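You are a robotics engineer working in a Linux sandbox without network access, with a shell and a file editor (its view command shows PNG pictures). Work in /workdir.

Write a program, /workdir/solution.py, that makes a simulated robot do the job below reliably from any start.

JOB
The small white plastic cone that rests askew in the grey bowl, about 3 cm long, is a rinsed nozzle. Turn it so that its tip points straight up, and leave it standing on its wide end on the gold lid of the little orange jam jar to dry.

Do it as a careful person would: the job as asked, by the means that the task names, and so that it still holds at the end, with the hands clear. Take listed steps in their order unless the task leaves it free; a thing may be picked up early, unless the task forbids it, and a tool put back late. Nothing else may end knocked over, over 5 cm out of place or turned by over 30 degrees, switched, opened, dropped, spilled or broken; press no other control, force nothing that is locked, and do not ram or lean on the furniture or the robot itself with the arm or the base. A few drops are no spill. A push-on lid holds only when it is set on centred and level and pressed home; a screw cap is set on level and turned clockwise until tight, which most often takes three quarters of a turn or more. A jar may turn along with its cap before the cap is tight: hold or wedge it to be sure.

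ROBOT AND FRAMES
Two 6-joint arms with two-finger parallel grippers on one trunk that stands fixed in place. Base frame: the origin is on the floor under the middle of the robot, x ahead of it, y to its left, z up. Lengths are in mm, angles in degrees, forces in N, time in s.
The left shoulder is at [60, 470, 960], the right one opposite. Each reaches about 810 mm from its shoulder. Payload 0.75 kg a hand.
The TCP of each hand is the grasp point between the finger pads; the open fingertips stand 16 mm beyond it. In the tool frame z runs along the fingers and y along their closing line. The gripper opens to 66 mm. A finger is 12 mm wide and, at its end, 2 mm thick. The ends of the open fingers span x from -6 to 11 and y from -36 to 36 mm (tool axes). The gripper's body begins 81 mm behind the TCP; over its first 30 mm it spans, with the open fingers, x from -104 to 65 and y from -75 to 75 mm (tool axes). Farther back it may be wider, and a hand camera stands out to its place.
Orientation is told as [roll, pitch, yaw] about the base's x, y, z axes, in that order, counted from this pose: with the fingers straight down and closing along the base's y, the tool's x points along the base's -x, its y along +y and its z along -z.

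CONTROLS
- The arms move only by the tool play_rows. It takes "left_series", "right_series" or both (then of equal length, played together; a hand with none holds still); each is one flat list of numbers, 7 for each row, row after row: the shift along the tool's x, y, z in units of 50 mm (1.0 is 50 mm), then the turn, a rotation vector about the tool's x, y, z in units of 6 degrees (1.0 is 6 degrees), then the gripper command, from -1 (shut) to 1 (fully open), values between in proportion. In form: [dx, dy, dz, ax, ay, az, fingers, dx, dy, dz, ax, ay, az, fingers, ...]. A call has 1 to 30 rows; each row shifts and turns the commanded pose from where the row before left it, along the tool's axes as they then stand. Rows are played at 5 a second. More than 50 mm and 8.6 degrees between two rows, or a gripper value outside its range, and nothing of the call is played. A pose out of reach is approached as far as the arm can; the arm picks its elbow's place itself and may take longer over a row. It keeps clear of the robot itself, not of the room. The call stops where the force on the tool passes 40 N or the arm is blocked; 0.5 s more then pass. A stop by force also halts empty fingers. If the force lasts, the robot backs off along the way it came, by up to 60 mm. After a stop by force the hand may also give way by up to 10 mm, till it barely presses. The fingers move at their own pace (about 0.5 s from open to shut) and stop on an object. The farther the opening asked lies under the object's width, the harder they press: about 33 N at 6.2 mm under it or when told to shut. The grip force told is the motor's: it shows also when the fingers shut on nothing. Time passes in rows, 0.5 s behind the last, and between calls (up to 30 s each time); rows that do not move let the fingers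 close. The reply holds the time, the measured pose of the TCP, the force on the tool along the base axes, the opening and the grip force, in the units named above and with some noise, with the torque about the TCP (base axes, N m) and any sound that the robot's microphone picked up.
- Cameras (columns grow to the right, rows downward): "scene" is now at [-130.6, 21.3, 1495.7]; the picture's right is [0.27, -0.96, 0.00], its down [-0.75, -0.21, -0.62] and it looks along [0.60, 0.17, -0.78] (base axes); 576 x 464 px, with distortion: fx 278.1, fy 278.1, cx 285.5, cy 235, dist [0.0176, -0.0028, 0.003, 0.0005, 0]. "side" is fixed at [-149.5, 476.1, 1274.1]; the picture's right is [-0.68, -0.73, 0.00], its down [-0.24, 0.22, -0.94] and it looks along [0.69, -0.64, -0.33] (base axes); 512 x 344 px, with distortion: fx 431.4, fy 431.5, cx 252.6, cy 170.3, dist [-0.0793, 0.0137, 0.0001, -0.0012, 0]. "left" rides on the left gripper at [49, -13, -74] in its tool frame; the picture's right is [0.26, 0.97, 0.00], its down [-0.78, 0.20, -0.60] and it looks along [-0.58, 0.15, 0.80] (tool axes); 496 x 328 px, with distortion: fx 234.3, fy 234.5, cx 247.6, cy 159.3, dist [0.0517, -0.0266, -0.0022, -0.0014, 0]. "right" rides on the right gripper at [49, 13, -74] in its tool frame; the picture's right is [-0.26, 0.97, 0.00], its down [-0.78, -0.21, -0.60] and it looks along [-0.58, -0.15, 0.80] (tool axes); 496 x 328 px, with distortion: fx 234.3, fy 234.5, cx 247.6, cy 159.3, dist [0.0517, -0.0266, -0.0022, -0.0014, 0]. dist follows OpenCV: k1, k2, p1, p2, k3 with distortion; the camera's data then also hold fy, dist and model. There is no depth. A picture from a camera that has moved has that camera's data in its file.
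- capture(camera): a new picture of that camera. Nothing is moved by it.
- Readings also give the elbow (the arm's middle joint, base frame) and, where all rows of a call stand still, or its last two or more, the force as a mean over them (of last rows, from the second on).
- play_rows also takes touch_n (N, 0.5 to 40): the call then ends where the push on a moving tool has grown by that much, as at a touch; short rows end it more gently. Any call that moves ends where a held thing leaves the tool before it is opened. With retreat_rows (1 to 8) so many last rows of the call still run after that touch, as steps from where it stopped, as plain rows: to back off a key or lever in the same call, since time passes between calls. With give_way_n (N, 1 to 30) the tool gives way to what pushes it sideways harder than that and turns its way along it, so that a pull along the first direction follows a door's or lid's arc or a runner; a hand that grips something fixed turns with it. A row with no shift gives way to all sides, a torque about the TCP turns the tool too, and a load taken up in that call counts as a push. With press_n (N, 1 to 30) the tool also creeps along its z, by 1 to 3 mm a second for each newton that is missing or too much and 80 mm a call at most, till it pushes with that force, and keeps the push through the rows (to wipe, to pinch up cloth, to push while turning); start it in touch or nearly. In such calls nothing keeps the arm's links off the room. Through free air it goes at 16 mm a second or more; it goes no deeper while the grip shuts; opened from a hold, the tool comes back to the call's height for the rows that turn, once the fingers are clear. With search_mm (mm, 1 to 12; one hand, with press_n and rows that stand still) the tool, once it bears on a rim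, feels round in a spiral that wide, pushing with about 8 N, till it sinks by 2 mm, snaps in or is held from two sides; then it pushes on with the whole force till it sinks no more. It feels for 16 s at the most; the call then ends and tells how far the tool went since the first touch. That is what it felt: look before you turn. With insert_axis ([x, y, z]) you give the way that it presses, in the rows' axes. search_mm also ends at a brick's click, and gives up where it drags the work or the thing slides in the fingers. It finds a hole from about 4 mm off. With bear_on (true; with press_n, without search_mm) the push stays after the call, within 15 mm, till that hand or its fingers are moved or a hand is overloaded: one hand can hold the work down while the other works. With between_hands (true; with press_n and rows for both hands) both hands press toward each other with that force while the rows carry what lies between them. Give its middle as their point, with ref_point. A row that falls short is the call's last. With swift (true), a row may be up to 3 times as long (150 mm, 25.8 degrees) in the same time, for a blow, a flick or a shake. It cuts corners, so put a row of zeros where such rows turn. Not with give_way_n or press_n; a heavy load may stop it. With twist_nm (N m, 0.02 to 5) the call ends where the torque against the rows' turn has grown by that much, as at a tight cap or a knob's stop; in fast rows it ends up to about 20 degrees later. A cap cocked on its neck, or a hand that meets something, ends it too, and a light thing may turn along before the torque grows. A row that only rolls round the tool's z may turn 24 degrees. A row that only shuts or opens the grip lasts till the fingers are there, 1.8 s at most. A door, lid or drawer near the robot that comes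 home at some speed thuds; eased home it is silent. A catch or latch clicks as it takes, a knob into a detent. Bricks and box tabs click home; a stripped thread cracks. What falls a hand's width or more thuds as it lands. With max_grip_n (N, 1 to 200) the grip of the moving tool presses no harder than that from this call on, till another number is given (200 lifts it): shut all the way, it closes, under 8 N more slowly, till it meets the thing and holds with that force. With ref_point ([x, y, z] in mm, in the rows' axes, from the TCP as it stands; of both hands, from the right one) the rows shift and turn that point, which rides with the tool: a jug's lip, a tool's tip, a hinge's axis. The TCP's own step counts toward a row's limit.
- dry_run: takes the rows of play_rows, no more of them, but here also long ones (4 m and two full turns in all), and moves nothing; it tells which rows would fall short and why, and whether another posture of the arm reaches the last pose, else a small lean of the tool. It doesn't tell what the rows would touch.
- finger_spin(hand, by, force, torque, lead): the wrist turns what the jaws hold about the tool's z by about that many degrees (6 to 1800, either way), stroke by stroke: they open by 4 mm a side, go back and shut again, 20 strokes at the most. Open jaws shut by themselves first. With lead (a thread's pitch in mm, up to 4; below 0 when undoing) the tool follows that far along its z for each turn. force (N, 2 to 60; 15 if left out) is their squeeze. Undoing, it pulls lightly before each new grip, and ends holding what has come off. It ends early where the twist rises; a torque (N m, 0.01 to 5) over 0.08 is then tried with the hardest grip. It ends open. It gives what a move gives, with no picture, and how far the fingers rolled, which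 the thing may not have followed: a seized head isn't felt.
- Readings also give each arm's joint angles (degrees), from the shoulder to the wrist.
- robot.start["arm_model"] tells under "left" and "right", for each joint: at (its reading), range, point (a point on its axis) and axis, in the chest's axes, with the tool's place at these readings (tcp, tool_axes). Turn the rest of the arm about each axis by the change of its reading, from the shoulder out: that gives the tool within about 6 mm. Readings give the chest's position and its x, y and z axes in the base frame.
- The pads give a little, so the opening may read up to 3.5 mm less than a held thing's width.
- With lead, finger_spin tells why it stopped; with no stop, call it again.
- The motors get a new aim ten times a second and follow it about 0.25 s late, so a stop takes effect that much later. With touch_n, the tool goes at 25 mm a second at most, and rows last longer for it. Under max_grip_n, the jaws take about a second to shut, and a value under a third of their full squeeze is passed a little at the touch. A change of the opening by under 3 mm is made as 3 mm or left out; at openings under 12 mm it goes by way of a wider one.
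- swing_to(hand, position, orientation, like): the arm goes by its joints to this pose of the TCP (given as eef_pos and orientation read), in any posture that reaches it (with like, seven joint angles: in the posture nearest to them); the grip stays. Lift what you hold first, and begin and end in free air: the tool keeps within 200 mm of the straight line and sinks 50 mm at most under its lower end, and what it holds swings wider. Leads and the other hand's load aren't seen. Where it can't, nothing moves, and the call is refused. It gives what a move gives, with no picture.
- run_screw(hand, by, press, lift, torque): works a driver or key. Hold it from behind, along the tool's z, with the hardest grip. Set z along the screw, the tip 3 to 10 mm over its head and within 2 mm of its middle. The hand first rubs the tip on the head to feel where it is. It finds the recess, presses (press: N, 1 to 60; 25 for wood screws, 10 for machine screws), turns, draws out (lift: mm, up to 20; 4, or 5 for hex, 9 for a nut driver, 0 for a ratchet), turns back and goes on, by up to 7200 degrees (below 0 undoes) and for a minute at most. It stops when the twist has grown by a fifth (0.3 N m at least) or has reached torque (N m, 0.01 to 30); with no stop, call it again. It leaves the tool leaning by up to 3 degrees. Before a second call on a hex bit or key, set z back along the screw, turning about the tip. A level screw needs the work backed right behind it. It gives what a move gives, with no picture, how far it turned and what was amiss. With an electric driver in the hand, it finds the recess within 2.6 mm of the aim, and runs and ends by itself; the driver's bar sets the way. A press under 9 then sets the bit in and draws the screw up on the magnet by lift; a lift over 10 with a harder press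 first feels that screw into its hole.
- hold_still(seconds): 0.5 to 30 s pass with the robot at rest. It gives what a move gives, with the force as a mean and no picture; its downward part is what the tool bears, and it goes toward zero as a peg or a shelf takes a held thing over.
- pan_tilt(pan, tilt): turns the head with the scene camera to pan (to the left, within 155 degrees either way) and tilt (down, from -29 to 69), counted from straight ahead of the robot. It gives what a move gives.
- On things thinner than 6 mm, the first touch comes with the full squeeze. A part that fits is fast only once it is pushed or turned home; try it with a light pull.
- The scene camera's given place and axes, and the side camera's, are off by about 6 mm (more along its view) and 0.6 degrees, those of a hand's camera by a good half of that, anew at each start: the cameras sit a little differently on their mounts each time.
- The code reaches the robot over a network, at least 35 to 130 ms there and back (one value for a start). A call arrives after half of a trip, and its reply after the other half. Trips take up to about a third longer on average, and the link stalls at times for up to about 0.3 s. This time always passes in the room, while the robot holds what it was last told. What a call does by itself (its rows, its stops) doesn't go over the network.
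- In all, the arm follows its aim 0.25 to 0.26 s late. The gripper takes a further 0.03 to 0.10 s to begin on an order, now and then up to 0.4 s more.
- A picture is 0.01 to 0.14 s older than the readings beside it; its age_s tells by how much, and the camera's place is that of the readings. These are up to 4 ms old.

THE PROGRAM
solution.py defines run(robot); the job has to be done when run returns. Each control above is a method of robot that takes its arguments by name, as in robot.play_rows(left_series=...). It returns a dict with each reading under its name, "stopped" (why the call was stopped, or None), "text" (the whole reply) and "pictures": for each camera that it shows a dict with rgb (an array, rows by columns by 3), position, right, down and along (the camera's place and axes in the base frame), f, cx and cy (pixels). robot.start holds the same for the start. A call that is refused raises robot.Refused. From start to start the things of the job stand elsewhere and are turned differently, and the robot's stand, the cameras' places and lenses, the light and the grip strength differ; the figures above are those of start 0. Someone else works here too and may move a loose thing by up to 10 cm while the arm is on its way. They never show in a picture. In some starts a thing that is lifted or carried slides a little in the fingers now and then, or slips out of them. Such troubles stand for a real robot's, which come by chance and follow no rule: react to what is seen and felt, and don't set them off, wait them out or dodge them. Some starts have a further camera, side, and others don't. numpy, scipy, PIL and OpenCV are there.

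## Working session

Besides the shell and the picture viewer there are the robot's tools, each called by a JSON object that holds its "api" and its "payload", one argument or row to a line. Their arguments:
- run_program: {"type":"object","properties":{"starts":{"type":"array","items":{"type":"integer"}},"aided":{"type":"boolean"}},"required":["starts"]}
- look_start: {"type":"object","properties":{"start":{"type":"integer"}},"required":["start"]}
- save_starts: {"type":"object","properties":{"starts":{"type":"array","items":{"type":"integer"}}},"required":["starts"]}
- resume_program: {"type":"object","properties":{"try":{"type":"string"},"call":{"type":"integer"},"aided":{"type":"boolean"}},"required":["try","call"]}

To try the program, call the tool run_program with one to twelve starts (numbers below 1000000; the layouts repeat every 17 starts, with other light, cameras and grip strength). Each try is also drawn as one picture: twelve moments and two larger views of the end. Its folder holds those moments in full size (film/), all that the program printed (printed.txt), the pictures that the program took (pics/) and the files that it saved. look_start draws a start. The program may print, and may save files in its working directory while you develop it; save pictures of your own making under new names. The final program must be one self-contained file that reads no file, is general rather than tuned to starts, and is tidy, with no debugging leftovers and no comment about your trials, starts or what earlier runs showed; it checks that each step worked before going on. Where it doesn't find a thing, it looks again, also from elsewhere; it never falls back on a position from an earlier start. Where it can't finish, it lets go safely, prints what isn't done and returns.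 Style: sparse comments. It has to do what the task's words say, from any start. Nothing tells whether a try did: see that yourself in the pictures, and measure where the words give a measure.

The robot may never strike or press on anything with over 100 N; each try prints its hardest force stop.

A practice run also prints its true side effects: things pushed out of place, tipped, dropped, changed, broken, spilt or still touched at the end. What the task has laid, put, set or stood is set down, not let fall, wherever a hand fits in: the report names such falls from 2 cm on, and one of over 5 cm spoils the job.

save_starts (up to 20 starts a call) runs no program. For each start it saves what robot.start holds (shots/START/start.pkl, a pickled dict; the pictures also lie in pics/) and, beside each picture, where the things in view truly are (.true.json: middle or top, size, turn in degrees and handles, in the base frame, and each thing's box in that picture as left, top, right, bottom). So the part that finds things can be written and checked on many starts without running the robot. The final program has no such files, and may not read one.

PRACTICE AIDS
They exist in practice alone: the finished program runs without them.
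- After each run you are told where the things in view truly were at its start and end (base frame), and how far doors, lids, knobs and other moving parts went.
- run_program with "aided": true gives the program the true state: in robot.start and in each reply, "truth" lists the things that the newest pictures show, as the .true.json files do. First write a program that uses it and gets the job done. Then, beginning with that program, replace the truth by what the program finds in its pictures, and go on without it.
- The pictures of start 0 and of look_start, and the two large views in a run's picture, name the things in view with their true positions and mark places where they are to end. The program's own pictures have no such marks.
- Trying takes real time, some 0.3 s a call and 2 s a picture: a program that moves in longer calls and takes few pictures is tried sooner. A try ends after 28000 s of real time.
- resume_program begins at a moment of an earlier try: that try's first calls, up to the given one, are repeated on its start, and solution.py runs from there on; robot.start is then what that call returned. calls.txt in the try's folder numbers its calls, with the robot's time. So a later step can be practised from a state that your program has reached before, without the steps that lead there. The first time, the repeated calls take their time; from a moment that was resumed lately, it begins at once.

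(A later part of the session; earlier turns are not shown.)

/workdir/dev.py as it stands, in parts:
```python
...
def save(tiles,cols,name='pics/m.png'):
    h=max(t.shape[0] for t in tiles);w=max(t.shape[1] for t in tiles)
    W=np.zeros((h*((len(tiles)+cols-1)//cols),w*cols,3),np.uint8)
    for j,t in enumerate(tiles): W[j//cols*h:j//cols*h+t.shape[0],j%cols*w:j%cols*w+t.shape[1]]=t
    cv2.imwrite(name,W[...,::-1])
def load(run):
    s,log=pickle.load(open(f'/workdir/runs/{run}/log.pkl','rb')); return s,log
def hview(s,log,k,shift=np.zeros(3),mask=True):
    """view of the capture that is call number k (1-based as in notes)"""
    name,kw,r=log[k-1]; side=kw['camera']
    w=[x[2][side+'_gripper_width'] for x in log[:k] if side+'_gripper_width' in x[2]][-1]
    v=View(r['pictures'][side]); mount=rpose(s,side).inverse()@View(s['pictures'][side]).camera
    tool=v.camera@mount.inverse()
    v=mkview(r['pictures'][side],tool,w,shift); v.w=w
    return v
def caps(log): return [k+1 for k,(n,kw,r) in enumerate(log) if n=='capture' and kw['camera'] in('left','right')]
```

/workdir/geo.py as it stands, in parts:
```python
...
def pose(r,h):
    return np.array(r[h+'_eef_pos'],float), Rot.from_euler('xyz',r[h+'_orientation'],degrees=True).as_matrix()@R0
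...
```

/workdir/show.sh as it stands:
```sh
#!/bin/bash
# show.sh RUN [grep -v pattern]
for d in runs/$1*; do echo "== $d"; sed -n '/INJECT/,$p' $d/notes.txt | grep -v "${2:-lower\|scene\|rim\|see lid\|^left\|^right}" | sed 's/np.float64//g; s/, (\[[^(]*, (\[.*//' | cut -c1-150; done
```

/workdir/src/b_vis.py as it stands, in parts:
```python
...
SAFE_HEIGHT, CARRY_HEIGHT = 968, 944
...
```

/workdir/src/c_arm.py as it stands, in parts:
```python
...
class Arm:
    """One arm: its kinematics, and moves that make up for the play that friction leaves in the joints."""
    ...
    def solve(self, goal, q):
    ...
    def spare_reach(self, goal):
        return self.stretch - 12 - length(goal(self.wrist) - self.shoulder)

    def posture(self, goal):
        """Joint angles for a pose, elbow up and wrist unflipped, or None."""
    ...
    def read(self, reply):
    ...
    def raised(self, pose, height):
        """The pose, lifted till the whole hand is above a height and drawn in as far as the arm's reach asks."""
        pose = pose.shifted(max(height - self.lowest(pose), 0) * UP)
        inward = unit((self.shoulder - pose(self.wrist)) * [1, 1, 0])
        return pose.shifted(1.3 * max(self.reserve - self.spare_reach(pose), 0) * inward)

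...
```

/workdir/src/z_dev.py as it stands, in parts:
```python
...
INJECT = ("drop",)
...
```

{"api": "run_program", "payload": {
  "starts": [34,35,36,38,39,42],
  "aided": true
}}

```text
start 34: the program ran to its end; ended at 468 s after 214 calls; force stops 0; side effects: nozzle spare tipped; nozzle spare was dropped, not set down; picture: runs/010_start34/film.png
truly, at the start (base frame, mm): sealant nozzle middle [466.0, 174.0, 873.0], turned 179.0 degrees; apricot jam jar middle [447.0, -78.0, 872.0], turned -70.0 degrees; bowl middle [460.0, 199.0, 880.0], turned 180.0 degrees; hob power key middle [466.0, -358.0, 856.0], slid to -0.0 (shut 0.0, open 2.0); back ring key middle [466.0, -413.0, 856.0], slid to -0.0 (shut 0.0, open 2.0)
truly, at the end (base frame, mm): sealant nozzle middle [582.0, -13.0, 857.0], turned 76.0 degrees; apricot jam jar middle [454.0, -78.0, 872.0], turned -69.0 degrees; front ring key middle [466.0, -468.0, 856.0], slid to -0.0 (shut 0.0, open 2.0); back ring key middle [466.0, -413.0, 856.0], slid to -0.0 (shut 0.0, open 2.0); hob minus key middle [466.0, -523.0, 856.0], slid to -0.0 (shut 0.0, open 2.0); hob power key middle [466.0, -358.0, 856.0], slid to -0.0 (shut 0.0, open 2.0); hob plus key middle [466.0, -578.0, 856.0], slid to -0.0 (shut 0.0, open 2.0); bowl middle [460.0, 199.0, 880.0], turned 180.0 degrees
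truly, parts that move: hob power key slides from 0 (shut) to 2 (open) mm: -0 at the start, -0 to -0 on the way, -0 at the end; back ring key slides from 0 (shut) to 2 (open) mm: -0 at the start, -0 to -0 on the way, -0 at the end; front ring key slides from 0 (shut) to 2 (open) mm: -0 at the start, -0 to -0 on the way, -0 at the end; hob minus key slides from 0 (shut) to 2 (open) mm: -0 at the start, -0 to -0 on the way, -0 at the end; hob plus key slides from 0 (shut) to 2 (open) mm: -0 at the start, -0 to -0 on the way, -0 at the end; tap spout turns from -28 (shut) to 28 (open) degrees: 0 at the start, 0 to 0 on the way, 0 at the end; cutlery drawer slides from 0 (shut) to 350 (open) mm: 0 at the start, 0 to 0 on the way, 0 at the end; right sink cupboard door turns from 0 (shut) to 100 (open) degrees: 0 at the start, 0 to 0 on the way, 0 at the end
Setback: the nozzle is not between the fingers.
Setback: the nozzle is not between the fingers.
Setback: the fingers find no way to the nozzle.
Setback: the fingers find no way to the nozzle.
Setback: the fingers find no way to the nozzle.
Setback: the fingers find no way to the nozzle.
Setback: the fingers find no way to the nozzle.
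Setback: the fingers find no way to the nozzle.
Setback: the fingers find no way to the nozzle.
Not done: the nozzle does not stand on the lid.

start 35: the program ran to its end; ended at 196 s after 106 calls; force stops 0; side effects: none; picture: runs/010_start35/film.png
truly, at the start (base frame, mm): sealant nozzle middle [416.0, 219.0, 873.0], turned 179.0 degrees; apricot jam jar middle [462.0, 74.0, 872.0], turned 49.0 degrees; bowl middle [410.0, 244.0, 880.0], turned 180.0 degrees; hob power key middle [416.0, -308.0, 856.0], slid to -0.0 (shut 0.0, open 2.0); back ring key middle [416.0, -363.0, 856.0], slid to -0.0 (shut 0.0, open 2.0)
truly, at the end (base frame, mm): sealant nozzle middle [464.0, 74.0, 907.0], turned -66.0 degrees; apricot jam jar middle [462.0, 74.0, 872.0], turned 49.0 degrees; hob minus key middle [416.0, -473.0, 856.0], slid to -0.0 (shut 0.0, open 2.0); front ring key middle [416.0, -418.0, 856.0], slid to -0.0 (shut 0.0, open 2.0); hob plus key middle [416.0, -528.0, 856.0], slid to -0.0 (shut 0.0, open 2.0); back ring key middle [416.0, -363.0, 856.0], slid to -0.0 (shut 0.0, open 2.0); hob power key middle [416.0, -308.0, 856.0], slid to -0.0 (shut 0.0, open 2.0); bowl middle [410.0, 244.0, 880.0], turned 180.0 degrees; cutlery drawer middle [488.0, -377.0, 712.0], slid to 0.0 (shut 0.0, open 350.0)
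truly, parts that move: hob power key slides from 0 (shut) to 2 (open) mm: -0 at the start, -0 to -0 on the way, -0 at the end; back ring key slides from 0 (shut) to 2 (open) mm: -0 at the start, -0 to -0 on the way, -0 at the end; hob minus key slides from 0 (shut) to 2 (open) mm: -0 at the start, -0 to -0 on the way, -0 at the end; front ring key slides from 0 (shut) to 2 (open) mm: -0 at the start, -0 to -0 on the way, -0 at the end; hob plus key slides from 0 (shut) to 2 (open) mm: -0 at the start, -0 to -0 on the way, -0 at the end; cutlery drawer slides from 0 (shut) to 350 (open) mm: 0 at the start, 0 to 0 on the way, 0 at the end; tap spout turns from -28 (shut) to 28 (open) degrees: 0 at the start, 0 to 0 on the way, 0 at the end
Setback: the nozzle has moved.
Setback: the nozzle is not between the fingers.
The nozzle stands on the lid.

start 36: the program ran to its end; ended at 180 s after 86 calls; force stops 0; side effects: nozzle spare tipped; nozzle spare is still touched; nozzle spare does not stay where it was left; picture: runs/010_start36/film.png
truly, at the start (base frame, mm): sealant nozzle middle [416.0, 202.0, 873.0], turned 179.0 degrees; apricot jam jar middle [394.0, 55.0, 872.0], turned 174.0 degrees; bowl middle [410.0, 227.0, 880.0], turned 180.0 degrees; tap spout middle [765.0, 473.0, 902.0], turned to 0.0 degrees (shut -28.0, open 28.0)
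truly, at the end (base frame, mm): sealant nozzle middle [489.0, 25.0, 857.0], turned 51.0 degrees; apricot jam jar middle [394.0, 55.0, 872.0], turned 174.0 degrees; bowl middle [410.0, 227.0, 880.0], turned 180.0 degrees; drip tray middle [753.0, -12.0, 869.0], turned -90.0 degrees; dish rack middle [753.0, -12.0, 988.0], turned -90.0 degrees; hob minus key middle [416.0, -473.0, 856.0], slid to -0.0 (shut 0.0, open 2.0); front ring key middle [416.0, -418.0, 856.0], slid to -0.0 (shut 0.0, open 2.0); hob plus key middle [416.0, -528.0, 856.0], slid to -0.0 (shut 0.0, open 2.0); back ring key middle [416.0, -363.0, 856.0], slid to -0.0 (shut 0.0, open 2.0); hob power key middle [416.0, -308.0, 856.0], slid to -0.0 (shut 0.0, open 2.0); cutlery cup middle [838.0, 100.0, 948.0], turned -90.0 degrees; cutlery drawer middle [488.0, -377.0, 712.0], slid to 0.0 (shut 0.0, open 350.0); right sink cupboard door middle [331.0, 23.0, 460.0], turned to 0.0 degrees (shut 0.0, open 100.0)
truly, parts that move: tap spout turns from -28 (shut) to 28 (open) degrees: 0 at the start, 0 to 0 on the way, 0 at the end; hob minus key slides from 0 (shut) to 2 (open) mm: -0 at the start, -0 to -0 on the way, -0 at the end; hob plus key slides from 0 (shut) to 2 (open) mm: -0 at the start, -0 to -0 on the way, -0 at the end; cutlery drawer slides from 0 (shut) to 350 (open) mm: 0 at the start, 0 to 0 on the way, 0 at the end; hob power key slides from 0 (shut) to 2 (open) mm: -0 at the start, -0 to -0 on the way, -0 at the end; front ring key slides from 0 (shut) to 2 (open) mm: -0 at the start, -0 to -0 on the way, -0 at the end; back ring key slides from 0 (shut) to 2 (open) mm: -0 at the start, -0 to -0 on the way, -0 at the end; right sink cupboard door turns from 0 (shut) to 100 (open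) degrees: 0 at the start, 0 to 0 on the way, 0 at the end
Setback: the nozzle is not between the fingers.
Setback: the left arm does not reach that far.
Setback: the left arm does not reach that far.
Setback: the left arm does not reach that far.
Setback: the left arm does not reach that far.
Setback: the left arm does not reach that far.
Setback: the left arm does not reach that far.
Setback: the left arm does not reach that far.
Setback: the left arm does not reach that far.
Setback: the left arm does not reach that far.
Setback: the left arm does not reach that far.
Setback: the left arm does not reach that far.
Not done: the nozzle does not stand on the lid.
Not done: the hand could not be taken away.

start 38: the program ran to its end; ended at 347 s after 200 calls; force stops 0; side effects: none; picture: runs/010_start38/film.png
truly, at the start (base frame, mm): sealant nozzle middle [366.0, -12.0, 873.0], turned 179.0 degrees; apricot jam jar middle [261.0, -155.0, 872.0], turned -11.0 degrees; bowl middle [360.0, 13.0, 880.0], turned 180.0 degrees; hob power key middle [366.0, -258.0, 856.0], slid to -0.0 (shut 0.0, open 2.0); back ring key middle [366.0, -313.0, 856.0], slid to -0.0 (shut 0.0, open 2.0); front ring key middle [366.0, -368.0, 856.0], slid to -0.0 (shut 0.0, open 2.0); hob minus key middle [366.0, -423.0, 856.0], slid to -0.0 (shut 0.0, open 2.0); hob plus key middle [366.0, -478.0, 856.0], slid to -0.0 (shut 0.0, open 2.0); cutlery drawer middle [438.0, -327.0, 712.0], slid to 0.0 (shut 0.0, open 350.0); dish rack middle [703.0, 38.0, 988.0], turned -90.0 degrees
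truly, at the end (base frame, mm): sealant nozzle middle [264.0, -159.0, 907.0], turned 31.0 degrees; apricot jam jar middle [261.0, -155.0, 872.0], turned -10.0 degrees; bowl middle [359.0, 17.0, 880.0], turned -178.0 degrees; hob power key middle [366.0, -258.0, 856.0], slid to -0.0 (shut 0.0, open 2.0); back ring key middle [366.0, -313.0, 856.0], slid to -0.0 (shut 0.0, open 2.0); front ring key middle [366.0, -368.0, 856.0], slid to -0.0 (shut 0.0, open 2.0); hob minus key middle [366.0, -423.0, 856.0], slid to -0.0 (shut 0.0, open 2.0); cutlery drawer middle [438.0, -327.0, 712.0], slid to 0.0 (shut 0.0, open 350.0); hob plus key middle [366.0, -478.0, 856.0], slid to -0.0 (shut 0.0, open 2.0); tap spout middle [715.0, 523.0, 902.0], turned to 0.0 degrees (shut -28.0, open 28.0)
truly, parts that move: hob power key slides from 0 (shut) to 2 (open) mm: -0 at the start, -0 to -0 on the way, -0 at the end; back ring key slides from 0 (shut) to 2 (open) mm: -0 at the start, -0 to -0 on the way, -0 at the end; front ring key slides from 0 (shut) to 2 (open) mm: -0 at the start, -0 to -0 on the way, -0 at the end; hob minus key slides from 0 (shut) to 2 (open) mm: -0 at the start, -0 to -0 on the way, -0 at the end; hob plus key slides from 0 (shut) to 2 (open) mm: -0 at the start, -0 to -0 on the way, -0 at the end; cutlery drawer slides from 0 (shut) to 350 (open) mm: 0 at the start, 0 to 0 on the way, 0 at the end; tap spout turns from -28 (shut) to 28 (open) degrees: 0 at the start, 0 to 0 on the way, 0 at the end; right sink cupboard door turns from 0 (shut) to 100 (open) degrees: 0 at the start, 0 to 0 on the way, 0 at the end
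Setback: the nozzle is not between the fingers.
Setback: the right arm does not reach that far.
Setback: the right arm does not reach that far.
Setback: the right arm does not reach that far.
Setback: the right arm does not reach that far.
Setback: the right arm does not reach that far.
Setback: the right arm does not reach that far.
Setback: the right arm does not reach that far.
Setback: the right arm does not reach that far.
Setback: the right arm does not reach that far.
Setback: the right arm does not reach that far.
Not done: the nozzle does not stand on the lid.
Not done: the hand could not be taken away.

start 39: the program ran to its end; ended at 347 s after 200 calls; force stops 0; side effects: none; picture: runs/010_start39/film.png
truly, at the start (base frame, mm): sealant nozzle middle [466.0, -84.0, 873.0], turned 179.0 degrees; apricot jam jar middle [355.0, -118.0, 872.0], turned -83.0 degrees; hob power key middle [466.0, -258.0, 856.0], slid to -0.0 (shut 0.0, open 2.0); back ring key middle [466.0, -313.0, 856.0], slid to -0.0 (shut 0.0, open 2.0); bowl middle [460.0, -59.0, 880.0], turned -180.0 degrees; front ring key middle [466.0, -368.0, 856.0], slid to -0.0 (shut 0.0, open 2.0); hob minus key middle [466.0, -423.0, 856.0], slid to -0.0 (shut 0.0, open 2.0); hob plus key middle [466.0, -478.0, 856.0], slid to -0.0 (shut 0.0, open 2.0); cutlery drawer middle [538.0, -327.0, 712.0], slid to 0.0 (shut 0.0, open 350.0)
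truly, at the end (base frame, mm): sealant nozzle middle [360.0, -116.0, 907.0], turned 134.0 degrees; apricot jam jar middle [356.0, -117.0, 872.0], turned -83.0 degrees; hob plus key middle [466.0, -478.0, 856.0], slid to -0.0 (shut 0.0, open 2.0); hob minus key middle [466.0, -423.0, 856.0], slid to -0.0 (shut 0.0, open 2.0); front ring key middle [466.0, -368.0, 856.0], slid to -0.0 (shut 0.0, open 2.0); back ring key middle [466.0, -313.0, 856.0], slid to -0.0 (shut 0.0, open 2.0); hob power key middle [466.0, -258.0, 856.0], slid to -0.0 (shut 0.0, open 2.0)
truly, parts that move: hob power key slides from 0 (shut) to 2 (open) mm: -0 at the start, -0 to -0 on the way, -0 at the end; back ring key slides from 0 (shut) to 2 (open) mm: -0 at the start, -0 to -0 on the way, -0 at the end; front ring key slides from 0 (shut) to 2 (open) mm: -0 at the start, -0 to -0 on the way, -0 at the end; hob minus key slides from 0 (shut) to 2 (open) mm: -0 at the start, -0 to -0 on the way, -0 at the end; hob plus key slides from 0 (shut) to 2 (open) mm: -0 at the start, -0 to -0 on the way, -0 at the end; cutlery drawer slides from 0 (shut) to 350 (open) mm: 0 at the start, 0 to 0 on the way, 0 at the end; tap spout turns from -28 (shut) to 28 (open) degrees: 0 at the start, 0 to 0 on the way, 0 at the end; kitchen tap turns from 0 (shut) to 28 (open) degrees: -0 at the start, -0 to -0 on the way, -0 at the end
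Setback: the right arm does not reach that far.
The nozzle stands on the lid.

start 42: the program ran to its end; ended at 527 s after 254 calls; force stops 0; side effects: nozzle spare tipped; nozzle spare was dropped, not set down; picture: runs/010_start42/film.png
truly, at the start (base frame, mm): sealant nozzle middle [466.0, 165.0, 873.0], turned 179.0 degrees; apricot jam jar middle [483.0, 51.0, 872.0], turned 147.0 degrees; bowl middle [460.0, 190.0, 880.0], turned 180.0 degrees; hob power key middle [466.0, -358.0, 856.0], slid to -0.0 (shut 0.0, open 2.0)
truly, at the end (base frame, mm): sealant nozzle middle [611.0, 128.0, 857.0], turned 2.0 degrees; apricot jam jar middle [517.0, 1.0, 872.0], turned 146.0 degrees; front ring key middle [466.0, -468.0, 856.0], slid to -0.0 (shut 0.0, open 2.0); back ring key middle [466.0, -413.0, 856.0], slid to -0.0 (shut 0.0, open 2.0); hob minus key middle [466.0, -523.0, 856.0], slid to -0.0 (shut 0.0, open 2.0); hob power key middle [466.0, -358.0, 856.0], slid to -0.0 (shut 0.0, open 2.0); hob plus key middle [466.0, -578.0, 856.0], slid to -0.0 (shut 0.0, open 2.0); bowl middle [461.0, 189.0, 880.0], turned -178.0 degrees
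truly, parts that move: hob power key slides from 0 (shut) to 2 (open) mm: -0 at the start, -0 to -0 on the way, -0 at the end; tap spout turns from -28 (shut) to 28 (open) degrees: 0 at the start, 0 to 0 on the way, 0 at the end; front ring key slides from 0 (shut) to 2 (open) mm: -0 at the start, -0 to -0 on the way, -0 at the end; back ring key slides from 0 (shut) to 2 (open) mm: -0 at the start, -0 to -0 on the way, -0 at the end; kitchen tap turns from 0 (shut) to 28 (open) degrees: -0 at the start, -0 to -0 on the way, -0 at the end; hob minus key slides from 0 (shut) to 2 (open) mm: -0 at the start, -0 to -0 on the way, -0 at the end; hob plus key slides from 0 (shut) to 2 (open) mm: -0 at the start, -0 to -0 on the way, -0 at the end
Setback: the nozzle is not between the fingers.
Setback: the nozzle has moved.
Setback: the nozzle has moved.
Setback: the fingers find no way to the nozzle.
Setback: the fingers find no way to the nozzle.
Setback: the nozzle has moved.
Setback: the nozzle has moved.
Setback: the nozzle has moved.
Setback: the fingers find no way to the nozzle.
Not done: the nozzle does not stand on the lid.
```

```bash
cd /workdir
./show.sh 010_start34 | head -70; ./show.sh 010_start35 | head -50
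```

```text
== runs/010_start34
[29] INJECT drop [464.   42.5 981.6] [([582, -13, 857], 107)
[29] TROUBLE the nozzle is not between the fingers
[31] strays [array([571.,  -9., 860.])] 0.75
[41] in bowl [ -5.53  18.63 -40.55] [-55.6  -12.06  -6.75] 0.22 [0.22 0.22 0.23]
[48] white [416. -93. 893.]
[50] loose [ 0. -3.  0.] 0.63 [12.21 -5.87 -5.79] [-26.37  50.81  -2.45] 0.62
[50] done? [-11.79 -26.87  -5.79] 92.45
[50] grip right ((-10.092924359012837), 75) [-14.56 -19.58  26.39]
[54] loose [-3. -6.  0.] 0.69 [  8.92 -11.25   2.25] [-27.25  49.97   6.53] 0.62
[54] far [ 0.01  0.01 -0.02] 0.62
[56] loose [-3. -6.  0.] 0.68 [-0.85 -3.5   6.63] [ 54.06  -1.67 -18.92] 0.58
[56] far [-0.06  0.08 -0.36] 0.58
[58] near [ 2.65 -0.2  -1.72] 0.59
[63] at grasp [ 1.46 -8.2  -7.98] [([582, -13, 857], 107)
[64] width 13.50 [([582, -13, 857], 107)
[65] TROUBLE the nozzle is not between the fingers
[69] strays [array([571.,  -9., 860.])] 0.76
[77] in bowl [-26.51   5.2  -37.15] [  3.53 -46.32 -33.54] 0.24 [0.24 0.25 0.24]
[83] white [440.2 -81.8 850. ]
[87] loose [-3. -3.  0.] 0.66 [16.34 -2.59 -5.49] [  5.56 -10.61  56.03] 0.65
[87] grip right (-inf, None) None
[87] TROUBLE the fingers find no way to the nozzle
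[90] strays [array([571.,  -9., 860.])] 0.75
[99] in bowl [-23.26 -12.2  -43.97] [-18.22  51.94  15.92] 0.26 [0.24 0.26 0.27]
[104] white [440.2 -84.8 850. ]
[108] loose [ 3. -6.  0.] 0.70 [7.84 2.29 0.42] [ -8.79 -10.48  55.64] 0.69
[108] grip right (-inf, None) None
[108] TROUBLE the fingers find no way to the nozzle
[111] strays [array([571.,  -9., 860.])] 0.75
[119] in bowl [-19.87 -15.72 -44.85] [ 44.47 -31.23 -18.18] 0.25 [0.25 0.25 0.24]
[124] white [446.2 -87.8 850. ]
[128] loose [ 6. -6.  0.] 0.81 [ 8.22 -4.91 11.41] [-31.99  38.4  -28.02] 0.65
[128] grip right (-inf, None) None
[128] TROUBLE the fingers find no way to the nozzle
[131] strays [array([574.,  -9., 860.])] 0.75
[139] in bowl [-18.19  16.76 -47.32] [ 4.36 -2.   57.09] 0.21 [0.15 0.29 0.2 ]
[144] white [446.2 -87.8 850. ]
[148] loose [ 6. -6.  0.] 0.80 [ 8.23 -4.64 11.15] [-31.97  39.41 -26.61] 0.65
[148] grip right (-inf, None) None
[148] TROUBLE the fingers find no way to the nozzle
[151] strays [array([571.,  -9., 860.])] 0.75
[159] in bowl [-21.01 -14.33 -44.41] [-24.83  51.25   6.3 ] 0.22 [0.19 0.25 0.23]
[163] white [446.2 -87.8 850. ]
[167] loose [ 6. -6.  0.] 0.80 [ 7.88 -4.12 10.34] [-31.55  38.85 -27.9 ] 0.65
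[167] grip right (-inf, None) None
[167] TROUBLE the fingers find no way to the nozzle
[170] strays [array([574.,  -9., 860.])] 0.75
[179] in bowl [ -7.33  24.69 -49.34] [-47.07 -32.64  -1.56] 0.23 [0.22 0.28 0.2 ]
[183] white [443.2 -87.8 850. ]
[187] loose [ 0. -3.  0.] 0.71 [7.09 0.94 0.44] [-28.32  44.58 -22.21] 0.63
[187] grip right (-inf, None) None
[187] TROUBLE the fingers find no way to the nozzle
[190] strays [array([571.,  -9., 860.])] 0.74
[198] in bowl [-17.26 -18.16 -46.78] [ 49.85 -24.44 -14.15] 0.25 [0.3  0.22 0.24]
[203] white [449.2 -87.8 850. ]
[207] loose [ 3. -6.  0.] 0.79 [ 5.11 -4.7  11.71] [-31.61  38.93 -27.71] 0.65
[207] grip right (-inf, None) None
[207] TROUBLE the fingers find no way to the nozzle
== runs/010_start35
[47] INJECT drop [419.5 202.2 971.5] [([400, 267, 864], 107)
[47] TROUBLE the nozzle is not between the fingers
[50] strays [] 0.03
[61] in bowl [-19.74  13.09 -40.74] [ 35.54  42.36 -15.01] 0.70 [0.7  0.71 0.69]
[61] grip left ((-12.844315961464574), 100) [161.09   9.66  10.55]
[66] far [ 0.06 -0.19  0.03] 0.76
[68] near [ 0.   -0.62 -0.14] 0.73
[70] at grasp [ 0.22 -0.2  -1.37] [([400, 267, 864], 107)
[71] width 17.10 [([400, 268, 864], 106)
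[73] held [10.35  0.45 10.89] 100.27 -2.34 0.85 17.10
[73] stance -6.15 (24, (76.26711289496069))
[75] held [10.55  0.45 10.23] 99.10 -2.91 0.73 17.10
[75] stance -6.33 (24, (75.09762060826247))
[77] held [10.6   0.42 10.22] 99.74 -3.03 0.73 17.10
[80] held [10.11  0.79 11.28] 99.55 -3.59 0.68 17.10
[87] held [ 9.57  0.65 11.15] 67.18 -1.38 0.59 17.10
[87] base over lid [ 2.14 -1.39  2.67] [([471, 75, 909], 19)
[88] open 28.10 [([464, 74, 907], 0)
[94] loose [3. 3. 0.] 0.76 [ 1.77  5.64 -5.2 ] [-0.74 -0.14 57.29] 0.80
[94] done? [ 3.25 -0.26 -0.63] 1.34
```

```bash
cd /workdir && ./show.sh 010_start36 | head -30; ./show.sh 010_start38 | head -110 | uniq -f1
```

```text
== runs/010_start36
[30] INJECT drop [391.3 124.6 971. ] [([488, 24, 857], 107)
[30] TROUBLE the nozzle is not between the fingers
[33] strays [array([478.,  24., 860.])] 0.73
[37] white [493.  15. 850.]
[41] loose [0. 0. 0.] 0.78 [ 4.6   0.27 13.82] [-32.59  36.58 -29.72] 0.84
[41] grip left ((-4.240367540437615), 95) [-26.58  -8.51  27.87]
[43] TROUBLE the left arm does not reach that far
[46] strays [array([478.,  24., 860.])] 0.76
[50] white [493.  15. 850.]
[54] loose [0. 0. 0.] 0.77 [ 4.85  0.23 13.43] [-32.95  36.54 -29.36] 0.84
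[54] grip left ((-4.273572065393049), 95) [-25.95  -8.54  27.49]
[56] TROUBLE the left arm does not reach that far
[59] strays [array([478.,  24., 860.])] 0.75
[63] white [493.  15. 850.]
[67] loose [0. 0. 0.] 0.79 [ 4.56  0.52 14.95] [-32.88  35.89 -30.23] 0.84
[67] grip left ((-4.028000956967815), 95) [-26.2   -8.45  28.43]
[74] loose [ 0. -6.  0.] 0.77 [ 7.64 -7.06 10.29] [-42.15  38.7   -2.8 ] 0.87
[74] far [-1.79  1.87 -0.2 ] 0.74
[76] loose [ 3. -9.  0.] 0.77 [ 9.54 -8.64 11.  ] [-41.68  39.15  -3.55] 0.88
[76] far [-0.    0.44 -0.15] 0.74
[78] near [ 0.78 -0.08  0.56] 0.74
[80] at grasp [-0.08 -0.95  0.73] [([488, 24, 857], 107)
[81] width 17.20 [([489, 25, 857], 107)
[81] TROUBLE the left arm does not reach that far
[81] TROUBLE the left arm does not reach that far
[81] TROUBLE the left arm does not reach that far
[81] TROUBLE the left arm does not reach that far
[81] TROUBLE the left arm does not reach that far
[81] TROUBLE the left arm does not reach that far
== runs/010_start38
[31] INJECT drop [331.8 -48.4 986.3] [([340, 24, 864], 107)
[31] TROUBLE the nozzle is not between the fingers
[33] strays [] 0.02
[45] in bowl [-15.1   -1.64 -41.92] [-22.26  50.19 -16.37] 0.60 [0.56 0.63 0.61]
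[45] grip left ((-11.59501795359024), 95) [-101.32    9.38   17.45]
[52] far [ 0.69 -0.45 -0.23] 0.47
[54] far [-0.4   3.17  0.11] 0.63
[56] far [ 0.1  -0.23  0.01] 0.62
[58] near [-0.35 -1.82  0.09] 0.59
[63] at grasp [ 2.4   0.37 -3.73] [([343, 27, 865], 111)
[64] width 17.40 [([341, 27, 865], 109)
[66] held [ 8.03  0.42 10.6 ] 92.25 -4.72 0.83 17.40
[66] stance -6.03 (-24, (72.24897658603547))
[70] held [ 8.17  0.34 10.24] 91.31 -4.79 0.75 17.40
[70] stance -5.44 (-24, (71.31391483088983))
[73] held [ 8.23  0.49 10.15] 91.30 -5.13 0.76 17.30
[77] held [ 8.1   0.58 10.61] 91.16 -5.43 0.67 17.30
[79] held [ 8.11  0.62 10.57] 91.50 -5.56 0.67 17.30
[86] held [0.49 0.16 9.48] 127.29 6.41 0.65 17.20
[86] base over lid [ 2.88 -2.61 10.83] [([267, -159, 909], 17)
[87] stance -inf None
[89] held [ 7.95  0.55 10.84] 88.25 -4.17 0.72 17.20
[89] aside [261.6 105.  850. ] [-52.86 -14.8  -16.42]
[103] open 27.60 [([237, 94, 857], 107)
[109] strays [array([244.,  99., 860.])] 0.73
[113] white [255.6  87.  850. ]
[115] loose [-3.  0.  0.] 0.72 [-0.8  2.8 12.6] [-47.05 -23.63 -22.6 ] 0.83
[115] grip right ((11.546381782773114), 70) [26.67  0.   43.24]
[121] loose [12.  3.  0.] 0.71 [14.29  9.06 17.16] [-48.32 -26.06 -16.41] 0.86
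[121] far [-0.01 -0.01  0.  ] 0.86
[123] loose [9. 0. 0.] 0.73 [10.33  5.66 11.24] [-48.28 -25.66 -17.13] 0.86
[123] far [ 0.01  0.01 -0.04] 0.86
[125] near [-1.81  1.34 -0.32] 0.86
[127] at grasp [ 0.66 -0.49 -0.29] [([237, 94, 857], 107)
[128] width 17.20 [([237, 93, 857], 107)
[130] held [ 7.44  0.04 16.17] 64.23 -1.93 0.68 17.20
[130] stance 2.11 (-36, (64.23145051964451))
[134] held [ 7.3  -0.25 16.01] 62.50 -0.85 0.74 17.20
[134] stance 1.41 (-36, (62.50002886241122))
[136] held [ 7.62 -0.25 15.43] 63.38 -0.71 0.75 17.20
[139] held [ 7.42 -0.13 16.26] 63.64 -1.75 0.76 17.20
[141] held [ 7.22 -0.15 16.68] 63.65 -1.66 0.75 17.20
[148] held [ 7.65 -0.02 16.18] 60.84 -1.94 0.77 17.10
[148] base over lid [-19.32  14.15   2.94] [([261, -154, 909], 2)
[149] stance 2.68 (-48, (60.84245708076506))
[152] held [ 6.83 -0.28 16.36] 59.39 -0.01 0.74 17.10
[152] stance 0.66 (-48, (59.388987521963394))
[154] held [ 7.43 -0.18 15.65] 62.77 -0.47 0.68 17.10
[157] held [ 7.09 -0.11 16.22] 61.78 -1.00 0.76 17.10
[164] held [ 7.35 -0.06 15.9 ] 63.53 -1.06 0.74 17.10
[164] base over lid [-5.03  4.66  4.24] [([263, -159, 908], 4)
[165] open 28.10 [([264, -159, 907], 0)
[168] TROUBLE the right arm does not reach that far
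```

```bash
cd /workdir && ./show.sh 010_start39 | cut -c1-120 | head -90; ./show.sh 010_start42 | cut -c1-120 | head -50; grep -n "see lid" runs/010_start38/notes.txt | cut -c1-120
```

```text
== runs/010_start39
== runs/010_start42
[30] INJECT drop [491.2 135.7 978.6] [([611, 128, 857], 107)
[30] TROUBLE the nozzle is not between the fingers
[32] strays [] 0.03
[41] in bowl [-22.17  13.44 -41.36] [ 36.81  37.01 -23.62] 0.27 [0.26 0.27 0.28]
[45] white [569.2 177.7 850. ]
[50] loose [ 6. -3.  0.] 0.32 [ 18.52 -14.34   6.69] [-1.63 22.53 52.65] 0.45
[50] loose [-21.  -3.   0.] 0.21 [-20.77   8.88   0.51] [-55.55 -12.3    6.78] 0.57
[50] grip left ((-47.63725878103123), 105) [-125.32   19.46   29.46]
[55] loose [  0. -21.   0.] 0.32 [-25.15  -5.66   7.71] [28.77 16.92 46.57] 0.62
[55] far [-0.46  0.73  0.56] 0.27
[55] TROUBLE the nozzle has moved
[59] strays [] 0.03
[69] in bowl [ 21.92   9.11 -38.93] [49.97 14.23 24.16] 0.25 [0.23 0.29 0.22]
[72] white [572.2 177.7 850. ]
[77] loose [0. 0. 0.] 0.29 [ 15.65 -16.45   0.88] [-1.55 24.44 51.8 ] 0.49
[77] white [470.2  75.7 850. ]
[84] white [477.  42. 893.]
[87] loose [ 0. -3.  0.] 0.29 [10.6  -7.07 -0.18] [-11.72  19.05  52.75] 0.57
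[87] done? [  7.6  -25.07  -0.18] 22.98
[87] grip left ((14.681384198565333), 18) [-59.17   0.64  40.97]
[90] loose [-6. 12.  0.] 0.40 [-2.25 11.82  4.22] [ 50.77 -25.87  -5.97] 0.59
[90] far [-1.89  2.04 -1.38] 0.26
[90] TROUBLE the nozzle has moved
[93] strays [] 0.11
[103] in bowl [ 34.64  23.44 -46.38] [-19.09  37.77  38.63] 0.26 [0.22 0.34 0.23]
[107] white [569.2 177.7 850. ]
[112] loose [ 6. -3.  0.] 0.30 [-3.68  0.05 10.92] [ 14.36  48.2  -27.45] 0.50
[112] loose [-21.  -3.   0.] 0.17 [-25.36  14.42  14.14] [-42.08 -29.29 -25.57] 0.52
[118] white [601.  129.7 850. ]
[118] white [643.  150.7 850. ]
[122] white [646.2  239.28 850.  ]
[122] white [598.2  290.28 850.  ]
[125] white [495.2  287.28 850.  ]
[133] white [286.2 150.7 850. ]
[141] white [513.2   20.12 850.  ]
[145] loose [-3. -3.  0.] 0.41 [-6.99 -1.   10.03] [ 46.21 -23.55 -24.34] 0.67
[145] grip left (-inf, None) None
[145] TROUBLE the fingers find no way to the nozzle
[148] strays [array([511.,  30., 860.])] 0.12
[151] white [517.  27. 850.]
[153] loose [12. -9.  0.] 0.29 [  8.16 -13.98  -4.63] [ 3.38 24.84 51.52] 0.62
[153] grip left (-inf, None) None
[153] TROUBLE the fingers find no way to the nozzle
[156] strays [] 0.12
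[165] in bowl [-24.59  10.57 -39.15] [ 31.08  39.82 -27.04] 0.27 [0.23 0.31 0.27]
[168] white [572.2 186.7 850. ]
[171] loose [-21.  18.   0.] 0.30 [-12.61  39.41  13.56] [-16.44   2.42  54.83] 0.58
[171] grip left ((2.4882331818947305), 18) [-118.13    2.48    2.81]
[177] loose [ 15. -15.   0.] 0.57 [  3.01 -32.52  18.27] [ 50.39  23.25 -14.27] 0.62
37:[70] see lid [17.9   1.13 -4.64] [-3.83 -4.02] [0.68, 0.11, 0.67, 0.12]
40:[73] see lid [-3.02  0.78 -1.07] [-3.98 -4.54] [0.67, 0.12, 0.67, 0.12]
42:[77] see lid [ 1.98 -6.21  6.48] [-4.86 -5.12] [0.56, 0.25, 0.49, 0.25]
44:[79] see lid [ 1.47 -0.3  -0.17] [-3.27 -5.76] [0.53, 0.24, 0.53, 0.24]
50:[86] see lid [-1.68 -0.62  0.42] [-5.63 -4.42] [0.45, 0.25, 0.43, 0.25]
71:[115] see lid [ 0.01 -0.03 -0.  ] [-0.  0.] [0.15, 0.0, 0.15, 0.0]
85:[134] see lid [ 18.45 -14.42   8.72] [0.96 1.22] [0.32, 0.06, 0.6, 0.17]
88:[136] see lid [-0.8  -1.02 -2.64] [-1.84  4.07] [0.72, 0.2, 0.72, 0.2]
90:[139] see lid [-4.87  7.18  4.37] [-0.71  4.76] [0.53, 0.18, 0.42, 0.2]
92:[141] see lid [0.07 0.31 0.51] [-0.61  4.36] [0.55, 0.18, 0.55, 0.18]
98:[148] see lid [ 19.81 -12.33  -1.99] [-0.57  1.33] [0.54, 0.2, 0.51, 0.23]
102:[152] see lid [-15.88   4.15  -1.33] [-0.91  4.67] [0.7, 0.19, 0.71, 0.19]
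105:[154] see lid [-0.85  2.53  0.62] [-1.03  4.51] [0.67, 0.2, 0.67, 0.2]
107:[157] see lid [-2.84  5.41  2.36] [-0.24  5.12] [0.53, 0.18, 0.53, 0.18]
113:[164] see lid [ 4.45 -4.5  -2.78] [ 0.88 -0.38] [0.53, 0.23, 0.53, 0.23]
```

```bash
cd /workdir && cat > t20.py <<'E'
exec(open('dev.py').read())
tiles=[]
for a in sys.argv[1:]:
    if '_' in a: s,log=load(a); continue
    k=int(a); name,kw,r=log[k-1]
    if name!='capture': print('no capture',k); continue
    p=r['pictures'][kw['camera']]['rgb']
    t=cv2.resize(np.asarray(p),(420,278),interpolation=cv2.INTER_AREA).copy()
    cv2.putText(t,str(k),(5,20),0,0.7,(255,0,255),2)
    tiles.append(t)
save(tiles,3)
E
python - <<'E'
exec(open('dev.py').read())
for r in ('010_start34','010_start38'):
    s,log=load(r); print(caps(log)[:32])
E
python t20.py 010_start34 43 46 48 50 58 87 010_start38 79 86 141 148 157 164
```

```text
[5, 8, 11, 16, 18, 20, 34, 37, 41, 45, 48, 50, 54, 56, 58, 71, 74, 77, 83, 87, 92, 96, 99, 104, 108, 113, 116, 119, 124, 128, 133, 136]
[7, 11, 15, 19, 21, 23, 37, 41, 45, 52, 54, 56, 58, 66, 70, 73, 77, 79, 86, 89, 113, 115, 121, 123, 125, 130, 134, 136, 139, 141, 148, 152]
no capture 43
no capture 46
```

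View /workdir/pics/m.png

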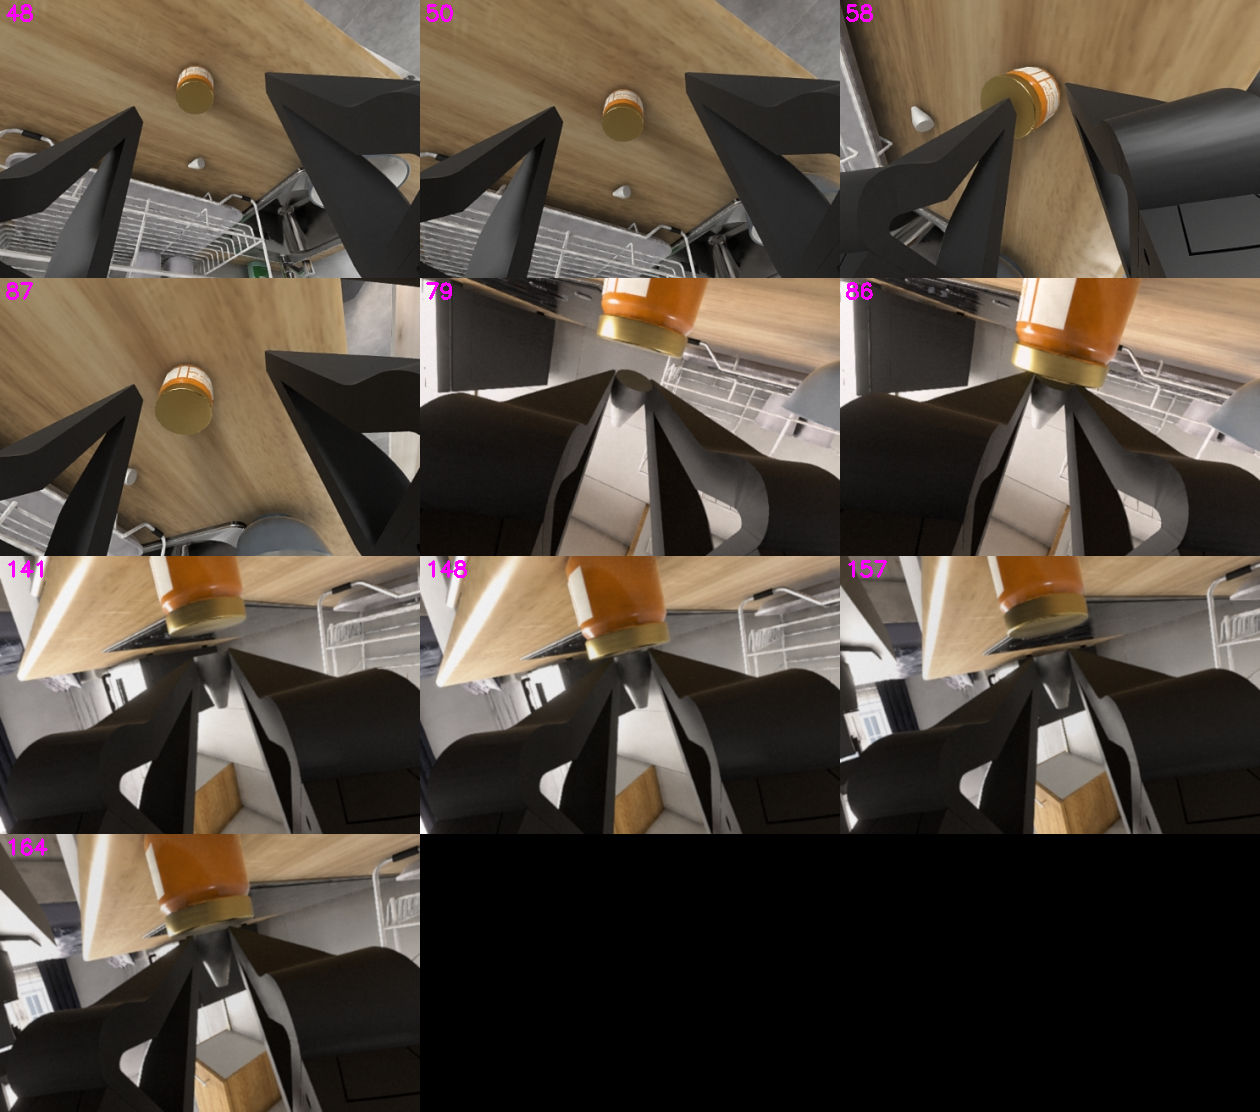

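```bash
cd /workdir && sed -n '/width/,$p' runs/010_start39/notes.txt | grep -v "lower\|scene\|rim" | sed 's/np.float64//g; s/, (\[[^(]*, (\[.*//' | cut -c1-110 | head -64; python - <<'E'
exec(open('dev.py').read())
class Rb: pass
for run,side in (('010_start36','left'),('010_start38','right')):
    s,log=load(run); rb=Rb(); rb.start=s; arm=Arm(rb,side)
    r=[r for n,k,r in log if n=='play_rows'][-1]; arm.read(r)
    print(np.degrees(arm.q),arm.pose.p,arm.spare_reach(arm.pose)); g=arm.raised(arm.pose,SAFE_HEIGHT); q=arm.solve(g,arm.q); print(g.p,np.degrees(q),arm.posture(g),arm.posture(arm.pose))
print(np.degrees(arm.limits))
E
```

```text
[25] width 17.10 [([466, -84, 873], 15)
[28] TROUBLE the right arm does not reach that far
[33] held [ 4.1  -0.19 17.69] 14.26 1.01 0.78 17.10
[33] stance 6.40 (12, (14.255396046357905))
[36] held [ 3.95 -0.18 18.22] 14.85 0.88 0.77 17.10
[36] see lid [1.04 5.94 1.19] [-0.97 -0.94] [0.67, 0.14, 0.66, 0.14]
[36] stance 7.15 (12, (14.85470852495808))
[38] held [ 4.05 -0.29 18.16] 15.09 1.12 0.70 17.10
[38] see lid [-0.05  0.25  0.8 ] [-1.32 -0.88] [0.66, 0.17, 0.66, 0.17]
[40] held [ 3.98 -0.16 18.28] 14.99 0.48 0.69 17.10
[40] see lid [-0.74  0.16  1.21] [-1.1 -1. ] [0.67, 0.19, 0.67, 0.19]
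[46] held [ 3.95 -0.15 18.17] 14.74 0.51 0.74 17.10
[46] see lid [ 0.25  0.07 -0.12] [-1.31 -0.96] [0.64, 0.21, 0.64, 0.21]
[46] base over lid [ 1.58 -0.22 -1.4 ] [([354, -118, 909], 5)
[47] open 28.10 [([355, -119, 907], 0)
[53] loose [ 3. -3.  0.] 0.88 [-3.77 -5.18 12.71] [ 41.18  23.07 -32.48] 0.81
[53] see lid [ 1.   -1.96  2.46] [-0.21  0.35] [0.65, 0.12, 0.65, 0.12]
[53] done? [-4.73 -3.29 10.24] 124.54
[63] strays [array([ 388., -132.,  860.]), array([ 427., -405.,  860.]), array([ 286., -228.,  860.])] 0.80
[66] white [ 350.14 -105.56  893.  ]
[68] loose [ 3. -9.  0.] 0.66 [  7.32 -10.72  -4.86] [ 4.91 -8.   56.52] 0.75
[68] see lid [ 0.03  0.01 -0.  ] [-0.  0.] [0.15, 0.0, 0.15, 0.0]
[68] done? [-270.54  -76.27   -4.86] 9.43
[68] grip right ((8.26263567666229), 43) [-35.85   2.97  34.16]
[75] loose [-9.  3.  0.] 0.66 [-4.69  1.41  6.69] [-1.45 -0.98 57.27] 0.74
[75] far [-0.03  0.03  0.06] 0.76
[77] loose [-6.  0.  0.] 0.68 [ 0.77 -0.41 -0.75] [-0.99 -1.49 57.27] 0.75
[77] far [-0.01  0.02  0.01] 0.76
[79] near [ 0.14 -0.89 -0.14] 0.73
[81] at grasp [-0.32  0.37  0.55] [([355, -119, 907], 0)
[82] width 17.10 [([355, -119, 907], 0)
[84] held [ 7.42 -0.18 17.69] 37.27 0.43 0.79 17.10
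[84] stance -1.31 (60, (47.265514439014254))
[87] held [ 7.91  0.37 17.02] 38.19 -1.06 0.63 17.10
[87] see lid [ 22.14 -32.57  -4.21] [1.31 0.38] [0.26, 0.02, 0.32, 0.06]
[89] held [11.45  0.91 14.74] 52.76 -2.58 0.59 17.10
[89] see lid [ 19.72 -82.55  10.18] [-1.55  1.67] [0.24, 0.01, 0.28, 0.07]
[91] held [10.35  0.23 15.77] 51.20 -1.21 0.64 17.10
[91] see lid [  4.07 -45.28 -15.19] [2.05 0.04] [0.21, 0.0, 0.3, 0.02]
[93] stance 4.65 (0, (51.195149544994536))
[96] held [10.81  0.14 18.78] 52.18 -1.43 0.71 17.10
[96] see lid [-7.06  6.86  1.02] [-0.52 -2.36] [0.63, 0.17, 0.63, 0.17]
[96] stance 6.18 (-12, (52.17888204440168))
[98] held [ 8.18 -0.1  19.78] 36.74 -0.23 0.77 17.10
[98] see lid [ 3.76 -0.41 -3.37] [-2.79 -2.21] [0.65, 0.18, 0.65, 0.18]
[98] stance 6.96 (-12, (36.735155753148256))
[100] held [ 8.16 -0.13 19.59] 35.97 0.75 0.75 17.10
[100] see lid [ 0.09  0.87 -0.26] [-1.48 -1.97] [0.61, 0.18, 0.61, 0.18]
[102] held [ 8.14 -0.1  19.56] 35.42 -0.02 0.78 17.10
[102] see lid [-0.82  0.53  1.54] [-1.9  -2.53] [0.57, 0.19, 0.57, 0.19]
[109] held [ 8.46 -0.07 19.13] 38.81 0.22 0.72 17.10
[109] see lid [-1.97  0.19  1.41] [ 0.78 -3.27] [0.55, 0.18, 0.55, 0.18]
[109] base over lid [ 3.66  0.05 -0.04] [([359, -117, 907], 0)
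[110] open 28.10 [([359, -117, 907], 0)
[116] loose [ 3. -3.  0.] 0.81 [-2.39 -5.52 17.46] [ 42.19  22.85 -31.32] 0.80
[116] see lid [ 2.77 -1.64 -2.58] [ 0.42 -3.62] [0.62, 0.11, 0.62, 0.11]
[116] done? [-5.31 -2.6  20.2 ] 124.42
[126] strays [array([ 391., -129.,  860.]), array([ 166., -357.,  860.])] 0.82
[129] white [ 360.98 -110.28  893.  ]
[131] loose [-9.  6.  0.] 0.68 [-0.25 -2.73 -1.97] [-0.75 -0.84 57.28] 0.75
[131] see lid [ 0.01  0.02 -0.01] [-0.  0.] [0.15, 0.0, 0.15, 0.0]
[131] done? [-279.27 -361.     -1.97] 1.13
[131] grip left ((15.755243852283273), 38) [-38.55   1.13  38.05]
[134] loose [ 9. -3.  0.] 0.70 [ 1.14 -0.2   2.95] [-1.1  -1.34 57.27] 0.78
[  49.6   41.3   67.9  -15.3   45.4 -166.3] [486.5  27.2 872.1] 60.50892043919305
[486.5  27.2 985.3] [  49.6   36.4   54.5  -12.2   63.1 -171.6] None [ 0.9  0.7  1.2 -0.3  0.8 -2.9]
[ 82.4  32.5  82.1 -46.7 111.2 130.3] [ 242.9 -125.6  970.5] 100.01555282302729
[ 242.9 -125.6 1001. ] [ 82.4  30.2  79.8 -48.1 114.3 126.7] None [ 1.4  0.6  1.4 -0.8  1.9  2.3]
[[-175.  175.]
 [-104.   70.]
 [   2.  178.]
 [-175.  175.]
 [-105.  126.]
 [-175.  175.]]
```

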